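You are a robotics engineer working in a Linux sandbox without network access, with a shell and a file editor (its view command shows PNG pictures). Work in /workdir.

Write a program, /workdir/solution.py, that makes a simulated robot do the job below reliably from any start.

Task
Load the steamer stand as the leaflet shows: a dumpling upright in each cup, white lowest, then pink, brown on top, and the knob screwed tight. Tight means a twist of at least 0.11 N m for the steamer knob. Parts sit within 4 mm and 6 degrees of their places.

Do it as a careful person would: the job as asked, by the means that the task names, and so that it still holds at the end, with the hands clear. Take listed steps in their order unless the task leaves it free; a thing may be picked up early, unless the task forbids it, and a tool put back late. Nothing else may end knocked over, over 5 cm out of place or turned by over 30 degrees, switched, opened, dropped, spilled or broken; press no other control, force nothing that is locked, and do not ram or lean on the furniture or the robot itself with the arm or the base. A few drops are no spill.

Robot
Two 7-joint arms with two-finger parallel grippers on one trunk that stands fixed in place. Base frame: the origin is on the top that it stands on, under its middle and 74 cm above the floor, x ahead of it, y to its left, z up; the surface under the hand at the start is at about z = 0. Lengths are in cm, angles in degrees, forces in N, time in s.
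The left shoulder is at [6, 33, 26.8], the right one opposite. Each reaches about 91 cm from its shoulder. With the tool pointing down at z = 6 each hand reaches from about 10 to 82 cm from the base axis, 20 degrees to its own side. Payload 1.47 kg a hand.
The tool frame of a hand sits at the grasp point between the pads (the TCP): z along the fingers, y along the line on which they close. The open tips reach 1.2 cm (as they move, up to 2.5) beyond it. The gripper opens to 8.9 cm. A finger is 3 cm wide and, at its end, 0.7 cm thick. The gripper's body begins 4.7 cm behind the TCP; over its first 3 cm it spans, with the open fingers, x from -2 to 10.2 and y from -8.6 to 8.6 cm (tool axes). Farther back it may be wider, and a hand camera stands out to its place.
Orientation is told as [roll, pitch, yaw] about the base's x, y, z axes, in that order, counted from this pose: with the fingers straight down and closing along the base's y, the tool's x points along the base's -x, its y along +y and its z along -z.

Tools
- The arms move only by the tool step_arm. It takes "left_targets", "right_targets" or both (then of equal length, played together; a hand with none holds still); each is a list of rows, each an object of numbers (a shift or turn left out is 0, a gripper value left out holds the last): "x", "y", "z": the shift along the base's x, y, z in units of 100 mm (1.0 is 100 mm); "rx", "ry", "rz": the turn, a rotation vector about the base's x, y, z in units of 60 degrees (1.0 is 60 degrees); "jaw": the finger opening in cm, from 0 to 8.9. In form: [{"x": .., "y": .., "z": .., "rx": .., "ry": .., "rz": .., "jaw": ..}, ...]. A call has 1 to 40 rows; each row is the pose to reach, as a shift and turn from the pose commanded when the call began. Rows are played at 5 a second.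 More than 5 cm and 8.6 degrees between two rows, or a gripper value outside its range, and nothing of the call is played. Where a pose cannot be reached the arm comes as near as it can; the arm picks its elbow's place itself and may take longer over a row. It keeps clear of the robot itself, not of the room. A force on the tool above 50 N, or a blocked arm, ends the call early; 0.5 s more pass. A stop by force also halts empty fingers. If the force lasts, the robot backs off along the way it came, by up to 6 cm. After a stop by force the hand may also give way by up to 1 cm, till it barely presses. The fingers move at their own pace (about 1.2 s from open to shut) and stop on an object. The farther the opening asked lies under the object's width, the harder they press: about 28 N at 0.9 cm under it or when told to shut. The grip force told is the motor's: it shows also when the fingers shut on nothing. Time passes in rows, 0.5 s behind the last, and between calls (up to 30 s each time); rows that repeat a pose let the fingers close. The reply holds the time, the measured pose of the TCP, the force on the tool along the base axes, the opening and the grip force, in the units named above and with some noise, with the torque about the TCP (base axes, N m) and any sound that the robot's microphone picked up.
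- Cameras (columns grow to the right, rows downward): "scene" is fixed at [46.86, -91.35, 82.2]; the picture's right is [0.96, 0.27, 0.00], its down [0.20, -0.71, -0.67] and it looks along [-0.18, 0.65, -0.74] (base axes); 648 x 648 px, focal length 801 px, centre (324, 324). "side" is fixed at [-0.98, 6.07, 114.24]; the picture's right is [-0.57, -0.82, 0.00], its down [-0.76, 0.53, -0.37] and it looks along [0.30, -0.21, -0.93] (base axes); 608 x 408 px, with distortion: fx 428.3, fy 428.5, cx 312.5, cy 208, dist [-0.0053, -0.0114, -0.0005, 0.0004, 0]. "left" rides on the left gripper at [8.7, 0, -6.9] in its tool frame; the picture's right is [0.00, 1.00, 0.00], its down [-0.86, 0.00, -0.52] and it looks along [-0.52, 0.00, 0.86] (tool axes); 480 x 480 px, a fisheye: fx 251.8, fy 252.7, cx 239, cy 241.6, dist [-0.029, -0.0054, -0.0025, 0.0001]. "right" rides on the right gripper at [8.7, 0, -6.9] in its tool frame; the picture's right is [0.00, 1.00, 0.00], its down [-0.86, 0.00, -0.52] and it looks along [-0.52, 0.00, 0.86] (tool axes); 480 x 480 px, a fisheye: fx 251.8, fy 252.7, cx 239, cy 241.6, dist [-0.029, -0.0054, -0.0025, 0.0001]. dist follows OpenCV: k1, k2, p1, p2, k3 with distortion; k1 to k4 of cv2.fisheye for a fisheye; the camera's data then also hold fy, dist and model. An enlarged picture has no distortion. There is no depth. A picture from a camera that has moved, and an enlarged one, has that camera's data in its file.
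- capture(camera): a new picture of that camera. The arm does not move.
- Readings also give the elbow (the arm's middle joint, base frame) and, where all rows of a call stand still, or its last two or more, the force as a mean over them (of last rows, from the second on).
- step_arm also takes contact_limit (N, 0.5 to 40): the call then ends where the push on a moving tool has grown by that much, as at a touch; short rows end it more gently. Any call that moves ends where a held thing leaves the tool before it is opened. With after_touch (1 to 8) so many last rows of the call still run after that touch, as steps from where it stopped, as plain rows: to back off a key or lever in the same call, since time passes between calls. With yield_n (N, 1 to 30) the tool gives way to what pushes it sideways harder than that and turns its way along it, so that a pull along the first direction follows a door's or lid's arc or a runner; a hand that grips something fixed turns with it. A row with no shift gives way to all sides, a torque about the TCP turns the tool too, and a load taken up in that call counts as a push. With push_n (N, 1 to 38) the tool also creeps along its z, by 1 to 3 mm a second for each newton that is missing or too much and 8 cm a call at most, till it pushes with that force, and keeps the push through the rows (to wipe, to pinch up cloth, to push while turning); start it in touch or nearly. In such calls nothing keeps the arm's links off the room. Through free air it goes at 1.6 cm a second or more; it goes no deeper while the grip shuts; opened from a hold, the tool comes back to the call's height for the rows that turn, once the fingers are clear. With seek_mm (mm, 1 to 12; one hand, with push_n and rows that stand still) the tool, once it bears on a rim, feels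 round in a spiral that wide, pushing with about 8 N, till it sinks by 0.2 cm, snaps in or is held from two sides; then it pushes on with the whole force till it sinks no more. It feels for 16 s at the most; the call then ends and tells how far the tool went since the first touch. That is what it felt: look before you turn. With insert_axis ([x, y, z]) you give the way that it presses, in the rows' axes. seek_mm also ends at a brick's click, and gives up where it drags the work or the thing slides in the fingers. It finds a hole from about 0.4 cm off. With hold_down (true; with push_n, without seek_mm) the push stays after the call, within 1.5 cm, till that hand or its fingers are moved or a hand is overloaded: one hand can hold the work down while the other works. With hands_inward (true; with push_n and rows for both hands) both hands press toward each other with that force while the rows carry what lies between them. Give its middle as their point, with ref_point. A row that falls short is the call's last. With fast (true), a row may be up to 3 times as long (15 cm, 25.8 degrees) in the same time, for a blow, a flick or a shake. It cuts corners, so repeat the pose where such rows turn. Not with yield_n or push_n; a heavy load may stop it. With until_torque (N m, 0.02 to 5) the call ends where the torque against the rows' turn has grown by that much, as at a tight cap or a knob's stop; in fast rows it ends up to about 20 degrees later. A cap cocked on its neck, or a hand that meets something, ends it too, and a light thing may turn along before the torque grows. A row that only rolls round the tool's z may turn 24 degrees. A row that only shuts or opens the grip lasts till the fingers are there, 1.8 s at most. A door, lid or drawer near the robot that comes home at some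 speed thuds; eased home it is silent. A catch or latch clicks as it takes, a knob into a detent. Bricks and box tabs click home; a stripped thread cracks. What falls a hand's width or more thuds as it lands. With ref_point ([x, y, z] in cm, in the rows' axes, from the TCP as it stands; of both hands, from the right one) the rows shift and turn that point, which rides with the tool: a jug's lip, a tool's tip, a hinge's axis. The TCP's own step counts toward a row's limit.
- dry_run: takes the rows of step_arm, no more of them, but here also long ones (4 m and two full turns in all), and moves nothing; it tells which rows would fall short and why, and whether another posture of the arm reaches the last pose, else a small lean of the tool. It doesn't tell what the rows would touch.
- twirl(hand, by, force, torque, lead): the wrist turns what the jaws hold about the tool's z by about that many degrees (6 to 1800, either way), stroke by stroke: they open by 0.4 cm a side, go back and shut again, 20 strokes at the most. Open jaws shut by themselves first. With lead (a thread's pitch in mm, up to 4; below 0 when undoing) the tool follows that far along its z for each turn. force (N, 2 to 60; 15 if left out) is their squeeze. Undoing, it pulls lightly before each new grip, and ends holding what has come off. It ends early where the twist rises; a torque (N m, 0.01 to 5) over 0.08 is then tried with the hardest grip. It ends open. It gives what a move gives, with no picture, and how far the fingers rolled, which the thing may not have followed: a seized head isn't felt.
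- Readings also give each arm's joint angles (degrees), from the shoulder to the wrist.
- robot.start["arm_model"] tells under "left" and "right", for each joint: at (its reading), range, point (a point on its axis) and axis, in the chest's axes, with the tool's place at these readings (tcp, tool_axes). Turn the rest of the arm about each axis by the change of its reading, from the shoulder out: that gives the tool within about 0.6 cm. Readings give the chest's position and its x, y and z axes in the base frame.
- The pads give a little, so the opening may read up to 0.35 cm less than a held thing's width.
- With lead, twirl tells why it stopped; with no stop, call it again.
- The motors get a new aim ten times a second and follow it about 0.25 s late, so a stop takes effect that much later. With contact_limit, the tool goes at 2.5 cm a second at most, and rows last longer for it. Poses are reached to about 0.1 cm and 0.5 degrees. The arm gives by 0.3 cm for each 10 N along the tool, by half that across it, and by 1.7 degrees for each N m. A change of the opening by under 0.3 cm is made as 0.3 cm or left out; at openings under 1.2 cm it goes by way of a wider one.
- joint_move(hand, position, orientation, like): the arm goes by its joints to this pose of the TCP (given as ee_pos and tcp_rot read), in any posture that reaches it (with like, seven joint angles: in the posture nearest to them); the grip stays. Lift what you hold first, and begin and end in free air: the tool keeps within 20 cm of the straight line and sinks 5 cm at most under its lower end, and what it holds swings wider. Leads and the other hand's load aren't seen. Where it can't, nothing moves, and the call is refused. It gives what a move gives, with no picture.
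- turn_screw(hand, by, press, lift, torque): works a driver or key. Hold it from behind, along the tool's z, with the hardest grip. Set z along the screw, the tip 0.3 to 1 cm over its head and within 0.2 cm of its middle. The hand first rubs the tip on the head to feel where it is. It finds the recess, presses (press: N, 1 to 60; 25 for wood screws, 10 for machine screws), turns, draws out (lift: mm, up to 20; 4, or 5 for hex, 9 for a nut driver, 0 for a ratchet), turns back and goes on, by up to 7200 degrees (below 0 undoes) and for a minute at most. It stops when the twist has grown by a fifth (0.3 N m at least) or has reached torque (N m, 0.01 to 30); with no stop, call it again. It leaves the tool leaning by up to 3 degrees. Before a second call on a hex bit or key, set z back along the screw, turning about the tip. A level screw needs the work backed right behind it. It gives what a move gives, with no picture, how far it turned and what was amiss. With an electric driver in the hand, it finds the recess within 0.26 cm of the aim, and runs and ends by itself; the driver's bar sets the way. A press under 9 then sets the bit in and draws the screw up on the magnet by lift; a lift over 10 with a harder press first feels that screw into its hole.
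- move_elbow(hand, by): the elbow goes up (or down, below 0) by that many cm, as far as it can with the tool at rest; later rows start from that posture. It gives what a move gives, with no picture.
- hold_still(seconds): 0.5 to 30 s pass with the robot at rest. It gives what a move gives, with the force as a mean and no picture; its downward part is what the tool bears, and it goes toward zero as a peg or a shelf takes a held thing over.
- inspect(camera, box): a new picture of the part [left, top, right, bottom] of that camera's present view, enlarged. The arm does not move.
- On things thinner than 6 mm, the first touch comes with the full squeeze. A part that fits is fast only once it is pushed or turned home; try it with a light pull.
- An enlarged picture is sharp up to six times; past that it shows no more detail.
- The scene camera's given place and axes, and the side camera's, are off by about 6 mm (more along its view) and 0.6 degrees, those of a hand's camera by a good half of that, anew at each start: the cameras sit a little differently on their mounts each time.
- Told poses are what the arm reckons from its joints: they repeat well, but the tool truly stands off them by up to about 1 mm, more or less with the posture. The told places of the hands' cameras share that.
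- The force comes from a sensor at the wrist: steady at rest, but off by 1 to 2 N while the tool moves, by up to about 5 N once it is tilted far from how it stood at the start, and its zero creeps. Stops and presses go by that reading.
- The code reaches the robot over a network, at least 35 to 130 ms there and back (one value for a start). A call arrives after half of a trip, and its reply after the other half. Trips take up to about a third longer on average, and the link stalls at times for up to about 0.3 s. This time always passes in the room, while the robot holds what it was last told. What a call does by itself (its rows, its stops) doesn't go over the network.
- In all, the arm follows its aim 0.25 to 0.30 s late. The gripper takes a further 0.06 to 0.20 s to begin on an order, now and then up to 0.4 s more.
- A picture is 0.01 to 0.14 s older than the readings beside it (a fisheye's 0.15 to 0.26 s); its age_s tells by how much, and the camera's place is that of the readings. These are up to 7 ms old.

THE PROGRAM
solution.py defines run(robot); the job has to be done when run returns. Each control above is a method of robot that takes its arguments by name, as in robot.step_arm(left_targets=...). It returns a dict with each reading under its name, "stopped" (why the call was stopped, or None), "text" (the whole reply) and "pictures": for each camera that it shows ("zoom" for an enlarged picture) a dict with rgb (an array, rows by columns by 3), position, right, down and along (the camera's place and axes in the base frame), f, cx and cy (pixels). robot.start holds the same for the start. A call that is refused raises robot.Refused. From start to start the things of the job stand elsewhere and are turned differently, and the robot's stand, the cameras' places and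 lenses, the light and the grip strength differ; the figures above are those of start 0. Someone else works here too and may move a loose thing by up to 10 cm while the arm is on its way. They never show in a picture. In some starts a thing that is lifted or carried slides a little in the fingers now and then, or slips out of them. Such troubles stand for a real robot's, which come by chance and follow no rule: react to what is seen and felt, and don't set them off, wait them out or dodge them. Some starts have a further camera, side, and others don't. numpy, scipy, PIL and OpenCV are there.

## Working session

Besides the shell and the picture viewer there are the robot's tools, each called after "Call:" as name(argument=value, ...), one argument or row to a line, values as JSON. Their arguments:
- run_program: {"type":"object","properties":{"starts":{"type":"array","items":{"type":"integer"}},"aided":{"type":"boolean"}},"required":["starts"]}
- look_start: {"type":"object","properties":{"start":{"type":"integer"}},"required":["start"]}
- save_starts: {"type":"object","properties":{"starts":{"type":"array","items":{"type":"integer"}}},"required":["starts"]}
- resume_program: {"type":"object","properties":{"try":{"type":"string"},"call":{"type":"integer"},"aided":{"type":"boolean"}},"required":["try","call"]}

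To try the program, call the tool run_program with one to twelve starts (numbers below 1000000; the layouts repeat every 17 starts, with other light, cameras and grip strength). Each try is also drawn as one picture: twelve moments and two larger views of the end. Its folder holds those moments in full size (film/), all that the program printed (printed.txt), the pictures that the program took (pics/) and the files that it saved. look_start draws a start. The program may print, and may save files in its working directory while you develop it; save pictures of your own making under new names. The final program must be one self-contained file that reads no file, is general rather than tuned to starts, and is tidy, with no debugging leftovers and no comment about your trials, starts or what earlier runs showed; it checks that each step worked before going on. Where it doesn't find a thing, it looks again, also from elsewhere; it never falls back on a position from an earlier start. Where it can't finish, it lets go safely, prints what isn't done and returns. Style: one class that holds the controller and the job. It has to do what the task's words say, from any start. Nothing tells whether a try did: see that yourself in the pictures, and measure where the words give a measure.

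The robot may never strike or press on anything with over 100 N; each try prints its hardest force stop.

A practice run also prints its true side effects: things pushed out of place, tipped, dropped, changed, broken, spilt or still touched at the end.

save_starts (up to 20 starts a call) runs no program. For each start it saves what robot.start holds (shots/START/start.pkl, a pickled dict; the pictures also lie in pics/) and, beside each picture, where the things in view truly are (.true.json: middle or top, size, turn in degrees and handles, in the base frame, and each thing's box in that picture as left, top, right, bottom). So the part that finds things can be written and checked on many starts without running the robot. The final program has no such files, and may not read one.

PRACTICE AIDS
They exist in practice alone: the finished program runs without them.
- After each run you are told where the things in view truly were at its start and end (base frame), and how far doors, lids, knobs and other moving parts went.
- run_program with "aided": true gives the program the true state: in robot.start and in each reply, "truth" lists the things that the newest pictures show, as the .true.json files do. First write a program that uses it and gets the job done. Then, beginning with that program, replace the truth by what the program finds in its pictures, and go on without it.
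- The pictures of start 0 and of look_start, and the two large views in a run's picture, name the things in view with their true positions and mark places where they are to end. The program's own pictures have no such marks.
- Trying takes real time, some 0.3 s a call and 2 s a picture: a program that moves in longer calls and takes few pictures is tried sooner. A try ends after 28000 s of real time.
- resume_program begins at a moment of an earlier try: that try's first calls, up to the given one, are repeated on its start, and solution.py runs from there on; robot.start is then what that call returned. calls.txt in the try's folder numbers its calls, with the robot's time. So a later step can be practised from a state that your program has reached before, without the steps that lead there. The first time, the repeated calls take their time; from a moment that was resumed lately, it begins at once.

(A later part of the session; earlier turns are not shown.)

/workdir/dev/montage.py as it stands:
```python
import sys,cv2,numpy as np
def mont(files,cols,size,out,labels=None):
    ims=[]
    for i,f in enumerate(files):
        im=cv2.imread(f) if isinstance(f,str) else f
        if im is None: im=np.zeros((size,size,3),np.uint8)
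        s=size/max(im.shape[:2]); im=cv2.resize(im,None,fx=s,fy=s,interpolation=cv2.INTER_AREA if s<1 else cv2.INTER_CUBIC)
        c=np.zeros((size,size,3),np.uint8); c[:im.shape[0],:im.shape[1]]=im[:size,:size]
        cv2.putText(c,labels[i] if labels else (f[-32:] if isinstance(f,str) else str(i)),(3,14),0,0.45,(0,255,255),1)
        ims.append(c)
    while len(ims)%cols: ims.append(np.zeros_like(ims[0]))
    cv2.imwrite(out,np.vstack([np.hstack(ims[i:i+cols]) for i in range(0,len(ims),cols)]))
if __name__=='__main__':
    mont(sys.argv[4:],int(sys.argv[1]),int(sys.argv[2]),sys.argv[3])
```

```bash
cd /workdir; cat src/90_job.py; cat dev/dbg.py dev/e8.py dev/build.sh
```

```text
    # ------------------------------------------------------------------ handling

    @staticmethod
    def grips(kind):
        """For each grip on an upright thing: the tool's axes at all azimuths, its foot in the tool frame, a cost."""
        return [(leaning(AZIMUTHS, tilt), np.array([x, 0, z]) - leaning(0, tilt).T @ UP * height, cost)
                for tilt, height, x, z, cost in GRIPS[kind]]

    def approaches(self, thing, slack=0.15, onward=lambda rots, offset: 0):
        """Ways to come at a standing thing; onward tells what a grip costs where the thing is to go."""
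        kind, rise, ways = thing["kind"], 7 * UP, []
        if kind in PROFILES and self.gap_to_pedestal(thing["place"] + 5 * UP) < 3.2:
            rise = rise + 4.5 * unit((thing["place"] - self.arm[self.hand]["points"][0]) * [1, 1, 0])
        for rots, offset, cost in self.grips(kind):
            there = self.stations(thing["place"], offset, rots, rise, JAWS[kind][0], kind, [thing], slack)
            cost += onward(rots, offset) if there else 0
            ways += [dict(way, cost=way["cost"] + cost) for way in there if cost < 99]
            if any(way["cost"] < 6 for way in ways):
                break
        return ways

    def hover(self, ways):
        """Go to the top of the best of these ways that the arm can get to."""
        for way in sorted(ways, key=lambda way: way["cost"] + np.linalg.norm(way["q"] - self.joints(self.hand)) / 400)[:4]:
            if self.travel(self.hand, way["q"]):
                self.settle()
                return way
        raise Setback("the arm finds no way there")

    def gripping(self, kind):
        """Whether the fingers feel as they do on this kind of thing."""
        least, most = JAWS[kind][3]
        return least < self.opening(self.hand) < most and self.state[self.hand + "_grasp_force"] > 1.0

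    def close_on(self, thing, way):
        """Bring the fingers down round a thing and close them."""
        goal = thing["place"] - way["rot"] @ way["offset"]
        if self.glide(goal, way["rot"], pace=0.5, rest=1, contact_limit=4):
            raise Setback("the fingers met something on their way to the %s" % thing["kind"])
        self.set_jaw(JAWS[thing["kind"]][1])
        self.note("gripped", thing)
        if not self.gripping(thing["kind"]):
            raise Setback("the fingers did not get hold of the %s" % thing["kind"])

    def fetch(self, things, plan):
        """Take the one of these things that is nearest to the stand, along a way that plan(thing, slack) offers."""
        if not things:
            raise Setback("the next part is not in sight")
        self.set_jaw(JAWS[things[0]["kind"]][0])
        for slack in (0.15, -0.35):
            for thing in sorted(things, key=lambda thing: apart(thing["place"], self.stand["place"])):
                for _ in range(3):
                    was, ways = thing["place"], plan(thing, slack)
                    if not ways:
                        break
                    way = self.hover(ways)
                    self.locate(thing, reach=1.2)
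                    if apart(was, thing["place"]) < 0.8:
                        self.pick(thing, way)
                        return thing
        raise Setback("the hand has no way to the %s" % things[0]["kind"])

    def pick(self, thing, way):
        """Take a thing from the top of a way to it."""
        self.glide(thing["place"] - way["rot"] @ way["offset"] + way["rise"] / 2, way["rot"], rest=3)
        self.locate(thing, reach=0.4)
        self.close_on(thing, way)
        tool, axes = self.pose(self.hand)
        thing["in_hand"] = (thing["place"] - tool) @ axes, axes.T @ thing["rot"]
        self.held = thing
        self.check_held(standing=True)
        self.shift(way["rise"] / 10, pace=0.2)
        self.shift(way["rise"] * 0.9, pace=1.2, rest=2)
        self.check_held()

    def locate(self, thing, view=None, reach=1.0):
        if not self.measure(thing, view, reach, (-3, 0, 3) if thing["kind"] == "plate" else (0,)):
            raise Setback("the %s is not where it was" % thing["kind"])

    def check_held(self, view=None, standing=False):
        if not (self.gripping(self.held["kind"]) and self.measure_held(view, standing)):
            raise Setback("the %s has slipped in the fingers" % self.held["kind"])

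    def carrying(self, foot, rise, yaws=AZIMUTHS, slack=0.15):
        """Ways to set the held thing down upright at foot, turned to one of the yaws."""
        (offset, rot), kind = self.held["in_hand"], self.held["kind"]
        return self.stations(foot, offset, turn(2, yaws) @ rot.T, rise * UP, JAWS[kind][2], kind, slack=slack)

    def hold_at(self, foot, yaw=None, **options):
        """Bring the held thing's foot to a place, upright, and turned to yaw if one is given."""
        offset, rot = self.held["in_hand"]
        now = self.pose(self.hand)[1] @ rot
        righted = Rotation.align_vectors(UP, now[:, 2])[0].as_matrix() @ now
        if yaw is not None:
            righted = turn(2, wrap(yaw - heading(righted[:, 0]), 90)) @ righted
        return self.glide(foot - righted @ rot.T @ offset, righted @ rot.T, **options)

    def held_pose(self):
        (tool, axes), (offset, rot) = self.pose(self.hand), self.held["in_hand"]
        return tool + axes @ offset, axes @ rot

    def let_go(self, foot):
        """Open the fingers; the thing is then taken to stand at foot."""
        thing = self.held
        thing.update(place=foot, rot=turn(2, heading(self.held_pose()[1][:, 0])))
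        self.held = None
        self.set_jaw(JAWS[thing["kind"]][2])

    def put_down(self):
        """Set the held thing upright on a free spot of the table."""
        radius = PLATE_RADIUS if self.held["kind"] == "plate" else 4.5
        spots = grid((24, 52), (-76, self.border), 1.5).reshape(-1, 3)
        cost = crowding(self.elbow_room(spots) - radius - 0.5, 3) + np.linalg.norm(spots - self.pose(self.hand)[0], axis=1) / 40
        if self.tray:
            cost += 99 * (self.outside_tray(spots) < 0)
        for k in np.argsort(cost)[:60:6]:
            ways = self.carrying(spots[k], 6) if cost[k] < 99 else []
            if ways:
                self.hover(ways)
                self.check_held()
                if not self.hold_at(spots[k] + 0.1 * UP, pace=0.4, rest=1, contact_limit=3) or self.held_pose()[0][2] < 0.6:
                    self.let_go(spots[k])
                    self.shift(6 * UP, pace=1.2)
                    return
                self.shift(6 * UP, pace=1.2)
        raise Setback("no free spot was found for the %s" % self.held["kind"])

    def top(self):
        return self.plates[-1] if self.plates else self.stand

    def stack(self):
        return [thing for thing in self.things if "tier" in thing]

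    def measure_stack(self, view=None):
        """Look at the top of the stack and bring the poses of all its parts up to date."""
        top = self.top()
        was, faced = top["place"], heading(top["rot"][:, 0])
        if not self.measure(top, view, 0.8):
            raise Setback("the stand is not where it was")
        top["place"][2] = was[2]
        self.shift_stack(was, top["place"], wrap(heading(top["rot"][:, 0]) - faced), but=top)

    # ------------------------------------------------------------------ the job

    def make_room(self):
        """Set the stand a little aside if a plate on it would meet the arm's base or a loose thing."""
        here = self.stand["place"]
        if self.elbow_room(here, self.stack()) > PLATE_RADIUS + 0.6:
            return
        spots = here + grid((-4, 4.1), (-4, 4.1), 0.25).reshape(-1, 3)
        shifts = np.linalg.norm(spots - here, axis=1)
        merit = np.minimum(self.elbow_room(spots, self.stack()), PLATE_RADIUS + 1.4) - 0.3 * shifts - 99 * (shifts > 4)
        aside = spots[merit.argmax()] - here
        (rots, offset, _), opening = self.grips("stand")[0], JAWS["stand"][0]
        self.set_jaw(opening)
        way = self.hover(self.stations(here, offset, rots, 6 * UP + aside / 2, opening, "stand", [self.stand]))
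        self.measure_stack()
        self.glide(self.stand["place"] - way["rot"] @ offset + 5 * UP, way["rot"])
        self.close_on(self.stand, way)
        start = self.pose(self.hand)[0]
        self.shift(0.3 * UP)
        self.shift(aside, pace=0.4, contact_limit=8)
        self.shift(-0.3 * UP, rest=1)
        self.shift_stack(self.stand["place"], self.stand["place"] + self.pose(self.hand)[0] - start, 0)
        self.set_jaw(opening)
        self.shift(6 * UP, rest=2)
        self.measure_stack()

    def carry_off(self):
        """Set small things farther away if the growing stack would keep the hand from them."""
        for thing in [thing for thing in self.things if thing["kind"] in PROFILES and "tier" not in thing]:
            tier = COLOURS.index(thing["kind"]) if thing["kind"] in COLOURS else len(COLOURS) - 1
            if tier < len(self.plates) or apart(thing["place"], self.stand["place"]) > 20:
                continue
            foot, present = self.stand["place"] + (COLLAR_TOP + tier * HUB_TOP) * UP, self.things
            self.things = [thing, self.stand, dict(kind="plate", place=foot)] + [
                dict(kind=COLOURS[tier], place=foot + cup) for cup in ring(CUP_CIRCLE, range(0, 360, 45), CUP_FLOOR)]
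            walled_in, self.things = not self.approaches(thing, 0.0), present
            if walled_in and self.approaches(thing, -0.35):
                self.fetch([thing], self.approaches)
                self.put_down()

    def add_plate(self):
        """Thread a plate onto the rod, its cups over those of the plate below, and lower it to its seat."""
        seat = COLLAR_TOP + len(self.plates) * HUB_TOP
        rise, (rots, offset, _) = ROD_TOP + 1.0 - seat, self.grips("plate")[0]
        onto = self.stations(self.stand["place"] + seat * UP, offset, rots, rise * UP, JAWS["plate"][2], "plate")

        def plan(plate, slack):
            ways = []
            for way in self.approaches(plate, slack):
                costs = [last["cost"] for last in onto if not self.plates or abs(wrap(heading(
                    (last["rot"] @ way["rot"].T @ plate["rot"])[:, 0]) - heading(self.top()["rot"][:, 0]), 90)) <= 5]
                if costs:
                    ways.append(dict(way, cost=way["cost"] + min(costs)))
            return ways

        plate = self.fetch(self.loose("plate"), plan)
        yaws = heading(self.top()["rot"][:, 0]) + np.arange(0, 360, 90 if self.plates else 10)
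        self.hover(self.carrying(self.stand["place"] + seat * UP, rise, yaws))
        for _ in range(3):
            view = self.capture()
            self.check_held(view)
            self.measure_stack(view)
            off = apart(plate["place"], self.stand["place"])
            self.hold_at(self.stand["place"] + (ROD_TOP + 0.7) * UP, yaws[0] if self.plates else None, rest=3)
            if off < 0.15:
                break
        for _ in range(4):
            self.shift((seat - 0.3 - self.held_pose()[0][2]) * UP, pace=0.5, contact_limit=5)
            self.note("down", plate, self.held_pose()[0])
            if self.held_pose()[0][2] < seat + 0.25:
                break
        else:
            raise Setback("the plate does not slide down the rod")
        self.let_go(self.stand["place"] + seat * UP)
        plate["tier"] = len(self.plates)
        self.plates.append(plate)
        self.shift(rise * UP, rest=2)
        self.measure_stack()

    def seat(self, cup):
        return self.top()["place"] + self.top()["rot"] @ CUPS[cup]

    def add_dumpling(self, colour, cup):
        """Set a dumpling upright in a cup of the top plate."""
        rise, drop = ROD_TOP + 0.5 - self.seat(cup)[2], 0.55 * UP

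        def plan(dumpling, slack):
            def onward(rots, offset):
                ways = self.stations(self.seat(cup) + drop, offset, rots, rise * UP, JAWS[colour][2], colour, [dumpling], -0.35)
                return ways[0]["cost"] if ways else 99

            return self.approaches(dumpling, slack, onward)

        dumpling = self.fetch(self.loose(colour), plan)
        self.hover(self.carrying(self.seat(cup) + drop, rise, slack=-0.5))
        self.measure_stack()
        self.hold_at(self.seat(cup) + 4 * UP, rest=2)
        self.check_held()
        self.measure_stack(self.capture())
        aim = self.seat(cup) + HELD_BIAS * np.cross(self.pose(self.hand)[1][:, 1], UP)
        self.hold_at(aim + 2 * UP)
        self.hold_at(aim + drop, pace=0.4, rest=1, contact_limit=4)
        self.note("lowered", dumpling, self.seat(cup), self.held_pose()[0])
        self.let_go(self.seat(cup))
        dumpling.update(tier=self.top()["tier"], cup=cup)
        self.shift(4 * UP, pace=1.0)
        self.shift((rise - 4) * UP, rest=2)
        self.check_cup(dumpling)
        self.note("placed", dumpling, self.seat(cup))

    def check_cup(self, dumpling):
        """See that a dumpling stands in the middle of its cup; if not, it counts as loose again."""
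        view = self.enlarge(self.top()["place"] + 2 * UP, PLATE_RADIUS + 0.8)
        self.measure_stack(view)
        found = self.measure(dumpling, view, 0.8)
        if not found or apart(dumpling["place"], self.seat(dumpling["cup"])) > 0.38:
            del dumpling["tier"], dumpling["cup"]
        if not found:
            raise Setback("a %s dumpling does not stand in its cup" % dumpling["kind"])

    def fill(self, colour):
        for _ in range(8):
            empty = {0, 1, 2, 3} - {thing["cup"] for thing in self.stack() if thing["kind"] == colour}
            if not empty:
                self.note("filled")
                return
            self.add_dumpling(colour, min(empty))
        raise Setback("the %s dumplings do not stay in their cups" % colour)

    def add_knob(self):
        """Set the knob on the end of the rod."""
        knob, rise = self.fetch(self.loose("knob"), self.approaches), 4.0
        self.hover(self.carrying(self.stand["place"] + KNOB_SEAT * UP, rise))
        for _ in range(4):
            self.check_held()
            self.measure_stack(self.capture())
            off = apart(knob["place"], self.stand["place"])
            self.hold_at(self.stand["place"] + (ROD_TOP + 0.5) * UP, rest=3)
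            if off > 0.12:
                continue
            self.shift(-1.6 * UP, pace=0.1, contact_limit=3)
            self.check_held()
            self.note("set on", knob, self.held_pose()[0])
            if knob["place"][2] < ROD_TOP - 0.3:
                self.let_go(np.r_[self.stand["place"][:2], knob["place"][2]])
                knob["tier"] = len(self.plates)
                self.shift(rise * UP, rest=2)
                return
            self.shift(1.5 * UP, rest=2)
        raise Setback("the knob does not go onto the rod")

    def stroking(self, knob):
        """Ways to come straight down on the knob that leave room for a stroke."""
        hand, opening, ways = self.hand, JAWS["knob"][0], []
        tool, (rots, offset, _) = hand_balls(opening), self.grips("knob")[0]
        for way in self.stations(knob["place"], offset, rots, 4 * UP, opening, "knob", [knob]):
            q = way["low"] + np.outer(np.linspace(0, STROKE, 7), np.eye(7)[6])
            p = self.arm_balls(hand, q, tool)[0][:, -len(tool):]
            gap = np.minimum(self.arm_gap(hand, q, tool), (self.gap_to_room(p) - tool[:, 3]).min(1) - 1)
            cost = way["cost"] + (crowding(gap, 2.5) + self.awkwardness(hand, q) + 99 * (self.joint_room(hand, q) < 0)).max()
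            if cost < 20:
                ways.append(dict(way, cost=cost))
        return ways

    def measure_knob(self, knob):
        """Bring the pose of the knob on the rod up to date; it is about as high as it was."""
        view = self.enlarge(knob["place"] + UP, 2.6)
        foot, _, support = self.fit(knob, [view], np.diag([0.1, 0.1, 0.5, 0, 0, 0])[:, :3], 0.5)
        self.note("measure", dict(knob, place=foot), view, support)
        if support < 0.45:
            del knob["tier"]
            raise Setback("the knob is not on the rod")
        knob["place"] = foot

    def screw_down(self, knob):
        """Run the knob down the thread stroke by stroke, then tighten it."""
        self.set_jaw(JAWS["knob"][0])
        way = self.hover(self.stroking(knob))
        self.measure_stack()
        snug = False
        for stroke in range(48):
            if stroke % 4 == 0 or snug:
                if stroke:
                    self.measure_stack(self.capture())
                knob["place"] = np.r_[self.stand["place"][:2], knob["place"][2]]
                self.measure_knob(knob)
            self.close_on(knob, way)
            if snug and knob["place"][2] < KNOB_SEAT + 0.22 and self.tighten():
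                break
            snug = self.step(self.rows(-0.03 * UP, -STROKE * UP, twist=9, rest=1), until_torque=0.1)
            self.note("stroke", knob, stroke)
            self.set_jaw(JAWS["knob"][2])
            self.glide(knob["place"] - way["rot"] @ way["offset"], way["rot"], twist=20, rest=1)
        else:
            raise Setback("the knob does not come tight")
        self.tight = True
        self.set_jaw(JAWS["knob"][0])
        self.shift(6 * UP, rest=2)

    def tighten(self):
        """Turn the gripped knob in small steps while pushing the stand down; True once the twist is reached."""
        slack, twists = self.state[self.hand + "_ft_torque"][2], []
        self.step([{}] * 8, push_n=PUSH, hold_down=True)
        while len(twists) < 20:
            self.step(self.rows(0 * UP, -3 * UP, rest=2))
            twists.append(self.state[self.hand + "_ft_torque"][2] - slack)
            if len(twists) > 1 and min(twists[-2:]) > TWIST:
                self.note("tight", np.array(twists))
                return True
        self.note("not tight", np.array(twists))
        return False

    def get_bearings(self, scatter):
        """Map the table; the first time, also map the room and calibrate the camera."""
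        self.travel("left", PARKED)
        views = self.survey(scatter)
        if self.border is None:
            self.map_room(views)
            self.map_things(views)
            self.clutter = 9.0
            self.calibrate()
            self.map_room(views)
        self.map_things(views)
        if self.border is None:
            self.fence_off()

    def back_off(self):
        """Get the hand clear and empty after a setback."""
        self.settle()
        if self.held is not None and not self.gripping(self.held["kind"]):
            self.things = [thing for thing in self.things if thing is not self.held]
            self.held = None
        if self.held is None:
            self.set_jaw(min(self.opening(self.hand) + 0.9, 8.9))
        place = self.pose(self.hand)[0]
        height = ROD_TOP + 6 if self.stand and apart(place, self.stand["place"]) < 11 else 11
        if place[2] < height:
            self.step(self.rows((height - place[2]) * UP, pace=1.0))
        if self.held is not None:
            self.put_down()

    def work(self):
        for attempt in range(10):
            try:
                if attempt:
                    self.back_off()
                self.get_bearings(min(2.0 * attempt, 6))
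                for tier, colour in enumerate(COLOURS):
                    if len(self.plates) == tier:
                        self.make_room()
                        self.carry_off()
                        self.add_plate()
                    if len(self.plates) == tier + 1:
                        self.fill(colour)
                if not any(thing["kind"] == "knob" for thing in self.stack()):
                    self.add_knob()
                self.screw_down(next(thing for thing in self.stack() if thing["kind"] == "knob"))
                return
            except (Setback, self.robot.Refused) as trouble:
                print("Setback: %s." % trouble)


import pickle, time
np.set_printoptions(precision=2, suppress=True, linewidth=190)
_out = open('log.txt', 'w'); _print = print
def print(*a, **k):
    _print(*a, file=_out, flush=True)
    if str(a[0]).startswith(('Setback', 'Not', 'The')): _print(str(a[0])[:110])


class Dev(Steamer):
    log = []; calls = 0

    def true_of(s, thing):
        name = {'plate': 'steamer plate', 'stand': 'steamer stand'}.get(thing['kind'], thing['kind'])
        L = [t for t in s.state.get('truth') or [] if name in t['name']]
        c = thing['place'] + thing['rot'][:, 2] * {'plate': 2.3, 'stand': 8.1, 'knob': 1.3}.get(thing['kind'], 1.6)
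        return c, min(L, key=lambda t: np.linalg.norm(t['centre'] - c), default=None)

    def truth(s, thing):
        c, t = s.true_of(thing)
        if not t: return 'tilt %.0f' % tilt_of(thing['rot'])
        y = ' dyaw %.0f' % wrap(heading(thing['rot'][:, 0]) - t['yaw'], 90) if thing['kind'] == 'plate' else ''
        return 'est-true %s tilt %.0f/%s%s' % (c - t['centre'], tilt_of(thing['rot']), t['tilt'], y)

    def slim(s, v):
        return {k: cv2.imencode('.jpg', x, [1, 96, cv2.IMWRITE_JPEG_SAMPLING_FACTOR, cv2.IMWRITE_JPEG_SAMPLING_FACTOR_444])[1] if k == 'rgb' else x for k, x in v.items() if k not in ('energy', 'direction')}

    def keep(s, what, thing, views, **k):
        s.log.append(dict(what=what, thing=thing and dict(thing), views=[s.slim(v) for v in views], things=[dict(t) for t in s.things if t is not thing and t is not s.held], truth=s.state.get('truth'), mount=s.mount, blocks=s.blocks, leaflet=s.leaflet, tray=s.tray, border=s.border, t=s.state['t'], **k))

    def note(s, what, *a):
        d = s.state; head = '%6.1f c%d %-8s' % (d['t'], s.calls, what)
        if what in ('measure', 'held'):
            print(head, '#%d' % len(s.log), a[0]['kind'], a[0]['place'], 'sup %.2f' % a[2], s.truth(a[0])); s.keep(what, a[0], [a[1]], support=a[2])
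        elif what == 'calibrate': print(head, s.mount, len(a[1]), 'sup %.2f' % a[2], s.truth(a[0]))
        elif what == 'map':
            print(head, '#%d' % len(s.log), len(s.things), 'counter', np.array(s.blocks[3][1][1]), 'leaflet', s.leaflet[0][:2], ' '.join('%s(%.0f,%.0f)' % (t['kind'][:2], *t['place'][:2]) for t in s.things if 'tier' not in t or t is s.stand))
            s.keep(what, None, a[0])
        elif what == 'placed':
            c, t = s.true_of(a[0]); P = s.true_of(s.top())[1]
            if t and P:
                cups = np.array(P['centre']) + CUPS @ turn(2, P['yaw']).T; off = min((t['centre'] - cups)[:, :2], key=np.linalg.norm); R = s.pose('right')[1]
                print(head, 'off %.2f' % np.linalg.norm(off), 'out %.2f side %.2f' % (off @ np.cross(R[:, 1], UP)[:2], off @ R[:2, 1]), 'tilt', t['tilt'], 'z', t['centre'][2])
        elif what == 'filled':
            try:
                s.go_and_look(s.stand['place'], s.top()['place'][2] + 27, -20, -3); s.settle()
                print(head, '#%d' % len(s.log)); s.keep(what, s.top(), [s.enlarge(s.top()['place'] + 2 * UP, 9)])
            except Setback: print(head, 'no view')
        else:
            print(head, a[0]['kind'] if a and isinstance(a[0], dict) else '', *[x for x in a if not isinstance(x, dict)], 'w', d['right_opening'], 'g', d['right_grasp_force'], 'F', d['right_contact_force'], 'T', d['right_ft_torque'])

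    def save(s, name='state.pkl'):
        pickle.dump({k: v for k, v in s.__dict__.items() if k not in ('robot', 'state')} | dict(st={k: v for k, v in s.state.items() if k != 'pictures'}), open(name, 'wb'))
        print('SAVED', name, 't', s.state['t'], 'call', s.calls)

    @classmethod
    def load(c, robot, path):
        s = c.__new__(c); d = pickle.load(open(path, 'rb')); s.__dict__.update(d); s.robot = robot; s.state = dict(d['st']); s.state.update(robot.start); return s

    def dump(s):
        pickle.dump(s.log, open('log.pkl', 'wb')); print('cpu', time.process_time())

    def call(s, name, **a):
        try: r = Steamer.call(s, name, **a)
        except s.robot.Refused as e:
            print('       REFUSED', name, str(e)[:200], s.joints('right'), np.array(a.get('like', []))); raise
        s.calls += 1
        if name == 'joint_move' and abs(s.joints(a['hand']) - a['like']).max() > 12: print('       POSTURE', s.joints(a['hand']), np.array(a['like']))
        if r.get('stopped'): print('%6.1f c%d   STOP' % (r['t'], s.calls), name, r['stopped'][:95], r['right_ee_pos'], 'w', r['right_opening'], 'g', r['right_grasp_force'])
        for l in r.get('text', '').split('\n'):
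            if 'sound' in l.lower() or 'heard' in l.lower(): print('       SOUND', l[:150])
        return r

    def route(s, hand, a, b, barred, lean):
        t = time.process_time(); c = Steamer.route(s, hand, a, b, barred, lean)
        if c is None or len(c) > 5 or time.process_time() - t > 3: print('       ROUTE', c and len(c), a, b, s.travel_gap(hand, np.array([a, b])), '%.1fs' % (time.process_time() - t))
        return c


def run(robot):
    s = Dev(robot)
    try: s.work()
    finally: print('The end', s.tight); s.dump()
#!/bin/bash
# usage: build.sh [dev scripts...]
cd /workdir; cat src/*.py "$@" > solution.py; python -m pyflakes solution.py 2>/dev/null; python -c "import ast;ast.parse(open('solution.py').read())"
```

```bash
cd /workdir; ls; ls runs | tail -20; cat dev/show.py dev/lib.py dev/t16.py dev/t20.py dev/t21.py; ls runs/033_start27
```

```text
dev
pics
runs
shots
solution.py
src
src_old
start0
029_start19
029_start2
029_start4
029_start6
029_start8
030_start0
031_start0
032_start0
033_start18
033_start21
033_start22
033_start24
033_start25
033_start26
033_start27
033_start28
033_start30
033_start31
033_start32
033_start33
exec(open('/workdir/dev/lib.py').read())
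def load(run): return pickle.load(open(glob.glob(f'/workdir/runs/{run}/log.pkl')[0],'rb'))
def thaw(v):
    rgb=cv2.imdecode(v['rgb'],1); return dict(v,rgb=rgb,**edge_field(tones(rgb)))
def show(run,ids,size=400):
    L=load(run); ims=[]
    for i in ids:
        e=L[i]; t=e['thing']
        for v in map(thaw,e['views']):
            im=draw(v,outline(t['kind'],t['place'],t['rot'],v['place'])[0] if t else np.zeros((1,3)),k=2)
            cv2.putText(im,'%s #%d %s'%(run[-8:],i,e['what']),(5,30),0,1,(0,255,255),2); ims.append(cv2.resize(im,(size,size),interpolation=cv2.INTER_AREA))
    return ims
def sheet(ims,cols=3,out='/tmp/v.png'):
    while len(ims)%cols: ims.append(0*ims[0])
    cv2.imwrite(out,np.vstack([np.hstack(ims[i:i+cols]) for i in range(0,len(ims),cols)]))
if __name__=='__main__':
    ims=[]
    for a in sys.argv[1:]:
        r,i=a.split(':'); ims+=show(r,[int(x) for x in i.split(',')])
    sheet(ims)
import glob,pickle,time,sys,types,os
os.environ.setdefault('OMP_NUM_THREADS','1')
exec(''.join(open(f).read() for f in sorted(glob.glob('/workdir/src/*.py'))))
sys.path.insert(0,'/workdir/dev')
from montage import mont
np.set_printoptions(precision=2,suppress=True,linewidth=170)
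SHIFT={0:0,1:-20,2:0,3:-10,4:-10,5:0,6:0,7:-20,8:-20,9:-20,10:-5,11:-15,12:-20,13:0,14:-20,15:-10,16:-20}
def draw(view,pts,col=(0,255,0),im=None,k=1):
    if im is None: im=cv2.resize(view['rgb'][:,:,::-1],None,fx=k,fy=k,interpolation=cv2.INTER_CUBIC)
    for u in project(view,np.reshape(pts,(-1,3))):
        if np.isfinite(u).all() and abs(u).max()<5000: cv2.circle(im,tuple(int(x) for x in ((u+.5)*k-.5)*16),16,col,-1,cv2.LINE_AA,4)
    return im
SURV=[0,1,2,3,4,5,6,7,8,9,10,12]
def survey(s): return pickle.load(open(f'/workdir/runs/008_start{s}/survey.pkl','rb'))
exec(open('/workdir/dev/show.py').read().split("if __name__")[0])
np.set_printoptions(precision=2,suppress=True)
for run in sys.argv[1:]:
    rows={}
    for e in load(run):
        t=e['thing']
        if not t or t['kind'] not in COLOURS or not e['truth']: continue
        c=t['place']+t['rot'][:,2]*1.6
        T=min([x for x in e['truth'] if t['kind'] in x['name']],key=lambda x:np.linalg.norm(x['centre']-c),default=None)
        if T is None or np.linalg.norm(T['centre']-c)>1: continue
        p,R=e['views'][0]['tool']; d=c-T['centre']; lv=np.cross(R[:,1],UP)
        key=(e['what'], 'low' if (e['what']=='held' and t['place'][2]<0.6) or (e['what']=='measure' and p[2]<8) else 'high', t['kind'])
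        rows.setdefault(key,[]).append([d@lv,d@R[:,1],d[2]])
    for k in sorted(rows): a=np.array(rows[k]); print(run,k,len(a),a.mean(0),a.std(0))
exec(open('/workdir/dev/show.py').read().split("if __name__")[0])
import random; random.seed(0)
data={'measure':[], 'held':[]}
for n in (18,22,24,25,27,30,31):
    E=[]
    for e in load('033_start%d'%n):
        t=e['thing']
        if not t or t['kind'] not in COLOURS or not e['truth'] or 'tier' in t: continue
        c=t['place']+t['rot'][:,2]*1.6
        T=min([x for x in e['truth'] if t['kind'] in x['name']],key=lambda x:np.linalg.norm(x['centre']-c),default=None)
        if T is None or np.linalg.norm(T['centre']-c)>0.6 or T['tilt']>1 or T['centre'][2]>2.05: continue
        if e['what']=='measure' and e['views'][0]['tool'][0][2]>9.5: continue
        E.append((e,T))
    for w in data: data[w]+=[x for x in E if x[0]['what']==w][:12]
pickle.dump(data,open('/tmp/dump.pkl','wb')); print({k:len(v) for k,v in data.items()})
ims=[]
for e,T in data['measure'][::13][:6]:
    v=thaw(e['views'][0]); t=e['thing']; ims.append(cv2.resize(draw(v,outline(t['kind'],t['place'],t['rot'],v['place'])[0],k=2),(400,400),interpolation=cv2.INTER_AREA))
sheet(ims)
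exec(open('/workdir/dev/show.py').read().split("if __name__")[0])
data=pickle.load(open('/tmp/dump.pkl','rb')); out=[]; ims=[]
for e,T in data['held']:
    v=thaw(e['views'][0]); t=e['thing']; R=v['tool'][1]; y=unit(R[:,1]*[1,1,0]); lv=np.cross(y,UP); F=np.c_[lv,y,UP]
    c=np.r_[T['centre'][:2],T['centre'][2]-1.6]
    def model(x): return outline(t['kind'],c+x[3]*y+x[4]*lv+x[5]*UP,F@np.diag(x[:3]),v['place'])
    x=np.array([1,0.88,1,0,0,0.]); x0=x.copy()
    for reach in (0.4,0.28,0.2,0.14,0.1):
        px,nm,w=nearest_edges(v,*model(x),reach)
        def f(x):
            off=((project(v,model(x)[0])-px)*nm).sum(1)*3/reach
            return np.r_[w*np.sign(off)*np.sqrt(np.log1p(off**2)),(x-x0)/[.1,.1,.1,.2,.03,.03]*0.7]
        x=least_squares(f,x,method='lm',x_scale=0.1).x
    P,Tn=model(x); sup=agreement(v,P,Tn).mean(); out.append([v['opening'],*x,sup])
    if len(out)%13==1: ims.append(cv2.resize(draw(v,P,k=2),(400,400),interpolation=cv2.INTER_AREA))
out=np.array(out); print(np.median(out,0),out.std(0)); 
for lo,hi in ((2.8,2.93),(2.93,2.97),(2.97,3.2)): k=(out[:,0]>=lo)&(out[:,0]<hi); print(k.sum(),np.median(out[k],0))
sheet(ims[:6])
calls.txt
film
film.png
log.pkl
log.txt
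pics
printed.txt
solution.py
```

View /workdir/start0/pics/000_scene.png

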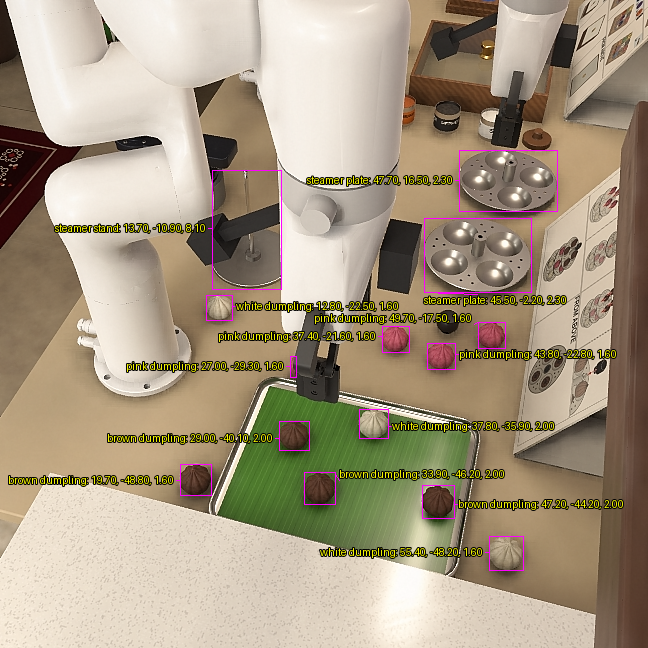

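```bash
cd /workdir; sed -n 1,75p runs/033_start27/log.txt | cut -c1-190; cat runs/033_start27/printed.txt | head -30
```

```text
  15.3 c11 room      leaflet 1.4658416666656253 [ 55.  -40.6   0. ] w 8.87 g 0.0 F [-0.3, 0.0, -0.4] T [-0.02, -0.03, 0.01]
  15.3 c11 room      leaflet 1.4913468612614837 [ 55.2 -41.    0. ] w 8.87 g 0.0 F [-0.3, 0.0, -0.4] T [-0.02, -0.03, 0.01]
  15.3 c11 room      counter 1.913140168383904 [ 11.6 -65.2   0. ] w 8.87 g 0.0 F [-0.3, 0.0, -0.4] T [-0.02, -0.03, 0.01]
  15.3 c11 map      #0 17 counter -64.79999999999961 leaflet [ 55.2 -41. ] st(26,-18) pl(45,-7) pl(42,11) pl(24,2) kn(38,-22) br(30,-42) pi(32,-28) pi(47,-22) pi(16,-35) br(14,-42) br(40,-40
  38.2 c26 calibrate [-0.04 -0.15 -0.06  0.21  0.18 -0.08] 5 sup 0.95 est-true [0.02 0.01 0.01] tilt 0/0 dyaw 0
  38.2 c26 room      leaflet 1.5222052026120718 [ 55.  -40.6   0. ] w 8.87 g 0.0 F [-1.0, -0.2, 0.0] T [0.04, -0.12, -0.07]
  38.2 c26 room      leaflet 1.52220520261204 [ 55.  -40.6   0. ] w 8.87 g 0.0 F [-1.0, -0.2, 0.0] T [0.04, -0.12, -0.07]
  38.2 c26 room      counter 1.9772838591957531 [ 11.6 -65.2   0. ] w 8.87 g 0.0 F [-1.0, -0.2, 0.0] T [0.04, -0.12, -0.07]
  38.2 c26 map      #1 17 counter -64.79999999999961 leaflet [ 55.  -40.6] st(26,-17) pl(45,-7) pl(42,11) pl(24,2) br(30,-42) kn(38,-22) pi(48,-22) pi(32,-28) pi(17,-35) br(40,-40) pi(46,-39
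  46.8 c31 measure  #2 plate [24.1  2.2 -0. ] sup 0.88 est-true [-0. -0. -0.] tilt 0/0 dyaw 0
  48.6 c33 measure  #3 plate [24.11  2.21  0.03] sup 0.83 est-true [0.01 0.01 0.03] tilt 0/0 dyaw 0
  53.2 c36 gripped  plate w 1.67 g 27.9 F [-1.0, -0.5, -0.3] T [0.1, -0.11, -0.01]
  53.2 c37 held     #4 plate [24.1   2.29 -0.01] sup 0.79 est-true [-0.01  0.08 -0.01] tilt 0/0 dyaw 0
  57.1 c40 held     #5 plate [24.09  2.27  6.98] sup 0.77 est-true [-0.02  0.06 -0.02] tilt 0/0 dyaw 0
  58.9 c41   STOP joint_move stopped (right hand): the held thing left the tool; the commanded pose is now the measured one [24.85, 2.72, 16.89] w 0.0 g 22.2
Setback: the right arm was stopped: stopped (right hand): the held thing left the tool; the commanded pose is now the measured one.
  73.7 c55 map      #6 17 counter -64.79999999999961 leaflet [ 55.  -40.6] st(26,-17) pl(45,-7) pl(42,11) pl(24,2) kn(38,-22) br(30,-41) pi(48,-22) pi(32,-28) br(15,-42) pi(46,-39) br(40,-40
  83.6 c61 measure  #7 plate [23.77  2.32 -0.02] sup 0.88 est-true [-0.03  0.02 -0.02] tilt 0/0 dyaw 0
  86.2 c63 measure  #8 plate [23.77  2.33  0.01] sup 0.79 est-true [-0.03  0.03  0.01] tilt 0/0 dyaw 0
  91.1 c66 gripped  plate w 1.81 g 28.2 F [-0.8, -0.1, -0.7] T [-0.08, -0.04, 0.04]
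  91.1 c67 held     #9 plate [23.68  2.37 -0.01] sup 0.67 est-true [-0.03  0.07 -0.01] tilt 0/0 dyaw 0
  95.0 c70 held     #10 plate [23.65  2.39  7.06] sup 0.70 est-true [-0.04 -0.01  0.06] tilt 0/0 dyaw 0
 100.1 c75 held     #11 plate [ 26.42 -17.34  17.25] sup 0.70 est-true [0.02 0.06 0.05] tilt 0/0 dyaw -0
 100.1 c75 measure  #12 stand [ 26.4  -17.31   0.  ] sup 0.91 est-true [0.   0.09 0.  ] tilt 0/0
 109.2 c77   STOP step_arm stopped in row 33 (right hand): the force on the tool changed by as much as was asked; the comm [27.19, -16.92, 5.8] w 1.81 g 27.9
 109.2 c77 down     plate [ 26.48 -17.32   1.25] w 1.81 g 27.9 F [-1.0, -0.1, -0.1] T [0.0, -0.08, 0.02]
 113.9 c81 measure  #13 plate [ 26.44 -17.33   1.2 ] sup 0.85 est-true [ 0.04  0.07 -0.  ] tilt 0/0 dyaw 0
 120.0 c87 measure  #14 white [ 24.7  -31.71   0.  ] sup 0.78 est-true [ 0.   -0.01  0.  ] tilt 0/0
 121.8 c89 measure  #15 white [ 24.68 -31.69   0.  ] sup 0.82 est-true [-0.02  0.01  0.  ] tilt 0/0
 126.5 c92   STOP step_arm stopped in row 1 (right hand): the held thing left the tool; the commanded pose is now the meas [24.79, -31.71, 3.48] w 3.12 g 1.4
 127.9 c93   STOP step_arm stopped in row 1 (right hand): the held thing left the tool; the commanded pose is now the meas [24.79, -31.71, 3.49] w 2.75 g 1.9
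 128.7 c94 gripped  white w 2.72 g 1.4 F [-0.6, -0.1, -0.3] T [0.02, -0.06, 0.0]
 128.7 c95 held     #16 white [ 24.59 -31.7    0.  ] sup 0.54 est-true [-0.11  0.    0.  ] tilt 0/0
 132.6 c98 held     #17 white [ 24.56 -31.69   6.98] sup 0.68 est-true [-0.13  0.01 -0.02] tilt 0/0
 135.8 c101 measure  #18 plate [ 26.44 -17.39   1.21] sup 0.86 est-true [0.04 0.01 0.01] tilt 0/0 dyaw 0
 138.2 c103 held     #19 white [ 31.07 -18.22   5.39] sup 0.58 est-true [-0.02  0.08 -0.01] tilt 0/0
 138.2 c104 measure  #20 plate [ 26.51 -17.38   1.22] sup 0.88 est-true [0.11 0.02 0.02] tilt 0/0 dyaw 0
 141.0 c106 lowered  white [ 31.14 -18.18   1.4 ] [ 31.02 -18.06   1.95] w 2.72 g 1.2 F [-0.3, -0.5, -0.6] T [0.09, -0.02, -0.02]
 146.8 c111 measure  #21 plate [ 26.44 -17.37   1.22] sup 0.88 est-true [0.04 0.03 0.02] tilt 0/0 dyaw 0
 146.8 c111 measure  #22 white [ 31.32 -18.06   1.4 ] sup 0.69 est-true [ 0.12  0.24 -0.1 ] tilt 0/0
 146.8 c111 placed   off 0.19 out -0.19 side -0.05 tilt 0 z 3.1
 151.6 c116 measure  #23 white [ 31.5  -34.73   0.  ] sup 0.77 est-true [0.   0.07 0.  ] tilt 0/0
 153.4 c118 measure  #24 white [ 31.55 -34.73   0.  ] sup 0.70 est-true [0.05 0.07 0.  ] tilt 0/0
 158.9 c121 gripped  white w 2.96 g 8.3 F [-1.2, 0.2, 3.4] T [0.04, 0.0, -0.02]
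 158.9 c122 held     #25 white [ 31.41 -34.41  -0.  ] sup 0.41 est-true [-0.19  0.38 -0.  ] tilt 0/0
 162.7 c125 held     #26 white [ 31.53 -34.39   6.77] sup 0.66 est-true [-0.08  0.4  -0.23] tilt 0/0
 167.0 c129 measure  #27 plate [ 26.44 -17.34   1.2 ] sup 0.90 est-true [ 0.04  0.06 -0.  ] tilt 0/0 dyaw 0
 169.4 c131 held     #28 white [ 27.11 -12.58   5.42] sup 0.64 est-true [-0.39 -0.09 -0.18] tilt 0/0
 169.4 c132 measure  #29 plate [ 26.47 -17.3    1.18] sup 0.89 est-true [ 0.07  0.1  -0.02] tilt 0/0 dyaw 0
 172.4 c134 lowered  white [ 27.28 -12.67   1.4 ] [ 27.   -12.76   1.96] w 2.96 g 7.5 F [-0.7, -0.2, -0.5] T [0.03, -0.09, 0.01]
 178.4 c139 measure  #30 plate [ 26.46 -17.34   1.24] sup 0.90 est-true [0.06 0.06 0.04] tilt 0/1 dyaw 0
 178.4 c139 measure  #31 white [ 27.46 -12.66   1.4 ] sup 0.87 est-true [-0.04  0.04 -0.1 ] tilt 0/1
 178.4 c139 placed   off 0.29 out -0.28 side 0.08 tilt 1 z 3.1
 183.2 c144 measure  #32 white [ 41.92 -29.69   0.  ] sup 0.78 est-true [0.02 0.01 0.  ] tilt 0/0
 185.0 c146 measure  #33 white [ 41.91 -29.71   0.  ] sup 0.75 est-true [ 0.01 -0.01  0.  ] tilt 0/0
 190.2 c149 gripped  white w 2.93 g 8.0 F [-0.8, 0.2, -0.1] T [-0.03, -0.07, 0.02]
 190.2 c150 held     #34 white [ 41.85 -29.86  -0.01] sup 0.34 est-true [-0.03 -0.15 -0.01] tilt 1/0
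Setback: the white has slipped in the fingers.
 195.8 c155 held     #35 white [ 42.05 -29.52   6.2 ] sup 0.50 est-true [ 0.   -0.04  0.1 ] tilt 2/0
 200.2 c156   STOP step_arm stopped in row 17 (right hand): the force on the tool changed by as much as was asked; the comm [42.13, -29.46, 3.44] w 2.93 g 8.8
 214.1 c170 map      #36 17 counter -64.79999999999961 leaflet [ 55.  -40.6] st(26,-17) pl(45,-7) pl(42,11) pi(32,-28) br(30,-41) kn(38,-22) pi(48,-22) br(40,-40) pi(46,-39) br(14,-42) pi(16
 221.0 c175 measure  #37 white [ 42.03 -29.47   0.  ] sup 0.76 est-true [0.03 0.03 0.  ] tilt 0/0
 222.8 c177 measure  #38 white [ 42.   -29.46   0.  ] sup 0.74 est-true [0.   0.04 0.  ] tilt 0/0
 228.2 c180 gripped  white w 2.96 g 7.0 F [-0.5, -0.1, -0.1] T [0.03, -0.03, -0.01]
 228.2 c181 held     #39 white [ 41.79 -29.37  -0.02] sup 0.61 est-true [-0.14  0.01 -0.02] tilt 2/0
 232.1 c184 held     #40 white [ 41.79 -29.22   6.93] sup 0.49 est-true [-0.13  0.16 -0.07] tilt 3/1
 236.4 c188 measure  #41 plate [ 26.45 -17.34   1.21] sup 0.91 est-true [0.05 0.06 0.01] tilt 0/1 dyaw 0
 238.8 c190 held     #42 white [ 21.95 -16.67   5.41] sup 0.68 est-true [ 0.05 -0.2   0.01] tilt 2/3
 238.8 c191 measure  #43 plate [ 26.43 -17.3    1.24] sup 0.76 est-true [0.03 0.1  0.04] tilt 0/1 dyaw 0
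 241.9 c193 lowered  white [ 21.79 -16.51   1.4 ] [ 21.82 -16.72   1.97] w 2.89 g 7.1 F [-0.3, 0.0, -0.6] T [-0.01, -0.03, 0.02]
 247.4 c198 measure  #44 plate [ 26.43 -17.32   1.22] sup 0.90 est-true [0.03 0.08 0.02] tilt 0/0 dyaw 0
 247.4 c198 measure  #45 white [ 21.75 -16.23   1.4 ] sup 0.88 est-true [-0.05  0.07 -0.1 ] tilt 0/2
 247.4 c198 placed   off 0.29 out -0.28 side 0.03 tilt 2 z 3.1
 254.6 c204 measure  #46 white [ 20.35 -47.12   0.  ] sup 0.71 est-true [-0.05 -0.02  0.  ] tilt 0/0
 256.4 c206 measure  #47 white [ 20.37 -47.14   0.  ] sup 0.73 est-true [-0.03 -0.04  0.  ] tilt 0/0
Setback: the right arm was stopped: stopped (right hand): the held thing left the tool; the commanded pose is 
Setback: the white has slipped in the fingers.
Setback: the white has slipped in the fingers.
The end
```

```bash
cd /workdir; sed -n 84,98p runs/033_start27/calls.txt | cut -c1-260; cat dev/e11.py; python dev/t21.py
```

```text
84 117.8 s joint_move
85 118.9 s joint_move
86 120.0 s hold_still
87 120.1 s inspect
88 121.8 s step_arm
89 121.9 s inspect
90 124.2 s step_arm
91 125.6 s step_arm
92 126.5 s step_arm
93 127.9 s step_arm
94 128.7 s step_arm
95 128.8 s inspect
96 130.3 s step_arm
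97 132.6 s step_arm
98 132.7 s inspect


def run(robot):
    s = Dev(robot); Dev.note = Steamer.note; Dev.call = Steamer.call
    rng = np.random.default_rng(int(robot.start['right_ee_pos'][0] * 100))
    def go(*rows): s.step(list(rows)); return (s.opening('right'), s.state['right_grasp_force'], bool(s.state['stopped']), s.state['right_contact_force'][2])
    def true(p): return min([t for t in s.state['truth'] if 'dumpling' in t['name']], key=lambda t: apart(t['centre'], p))
    def row(shift, spin=(0, 0, 0), **k): return dict(zip(('x', 'y', 'z', 'rx', 'ry', 'rz'), np.r_[np.array(shift) / 10, np.array(spin) / 60].tolist()), **k)
    s.get_bearings(0); print('# counter', s.blocks[3])
    D = sorted([t for t in s.things if t['kind'] in COLOURS], key=lambda t: -min(s.elbow_room(t['place'], [t]), 6) + apart(t['place'], (36, -33)) / 30)
    for i, d in enumerate(D[:6]):
        try:
            s.set_jaw(4.6)
            way = s.hover(s.approaches(d, 20, s.grip(20, .85, .85, 2.45)))
            s.locate(d, reach=1.2)
            az = heading(way['rot'][:, 0]); s.shift(-5 * UP)
            for k in range(28):
                t = true(d['place']); d['place'][:2] = t['centre'][:2]
                if t['tilt'] > 10 or s.state['t'] > 1100: break
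                v = dict(proc=str(rng.choice(list('ALCDR'))), h=float(rng.choice([.55, .85])), ask=float(rng.choice([2.7, 2.9, 3.15])))
                rot = leaning(az, 20); off = s.grip(20, v['h'], .85, 2.45)
                if v['proc'] == 'R': rot = spun(ring(7, az)) @ rot; off = np.array([.85, 0, 2.45]) - rot.T @ UP * v['h']
                goal = d['place'] - rot @ off + 0.15 * UP * (v['proc'] == 'C')
                here, facing = s.pose('right'); spin = Rotation.from_matrix(rot @ facing.T).as_rotvec(degrees=True)
                go(row((goal - here) / 2, spin / 2), row(goal - here, spin), *[row(goal - here, spin, jaw=3.8)] * (v['proc'] == 'D'))
                J = dict(jaw=v['ask'])
                if v['proc'] == 'L': R = [go(J, row(.5 * UP), row(1.2 * UP))]
                elif v['proc'] == 'C': R = [go(row(-.05 * UP, **J), row(-.1 * UP), row(-.15 * UP))]
                else: R = [go(J)]
                R += [go({}, {})]
                t = true(d['place'])
                print(repr(dict(v, i=i, R=R, z=round(float(t['centre'][2] - d['place'][2] - 1.6), 1), tl=t['tilt'], kind=d['kind'])))
                down = goal + 0.1 * UP - s.pose('right')[0]
                go(*[row(down * f) for f in (.5, 1, 1)] * (v['proc'] == 'L'), row(down * (v['proc'] == 'L'), jaw=4.6))
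                if s.opening('right') < 4.5: go(dict(jaw=4.6))
            s.shift(7 * UP)
        except Setback as e: print('#', e); s.step(s.rows(7 * UP))
        if s.state['t'] > 1100: break
[2.96 0.96 0.88 1.   0.   0.01 0.01 0.74] [0.04 0.05 0.01 0.01 0.05 0.01 0.01 0.09]
26 [ 2.92  0.96  0.88  1.   -0.01  0.01  0.02  0.72]
21 [2.96 0.97 0.88 1.   0.   0.01 0.01 0.71]
29 [3.   0.97 0.88 1.   0.04 0.01 0.01 0.76]
```

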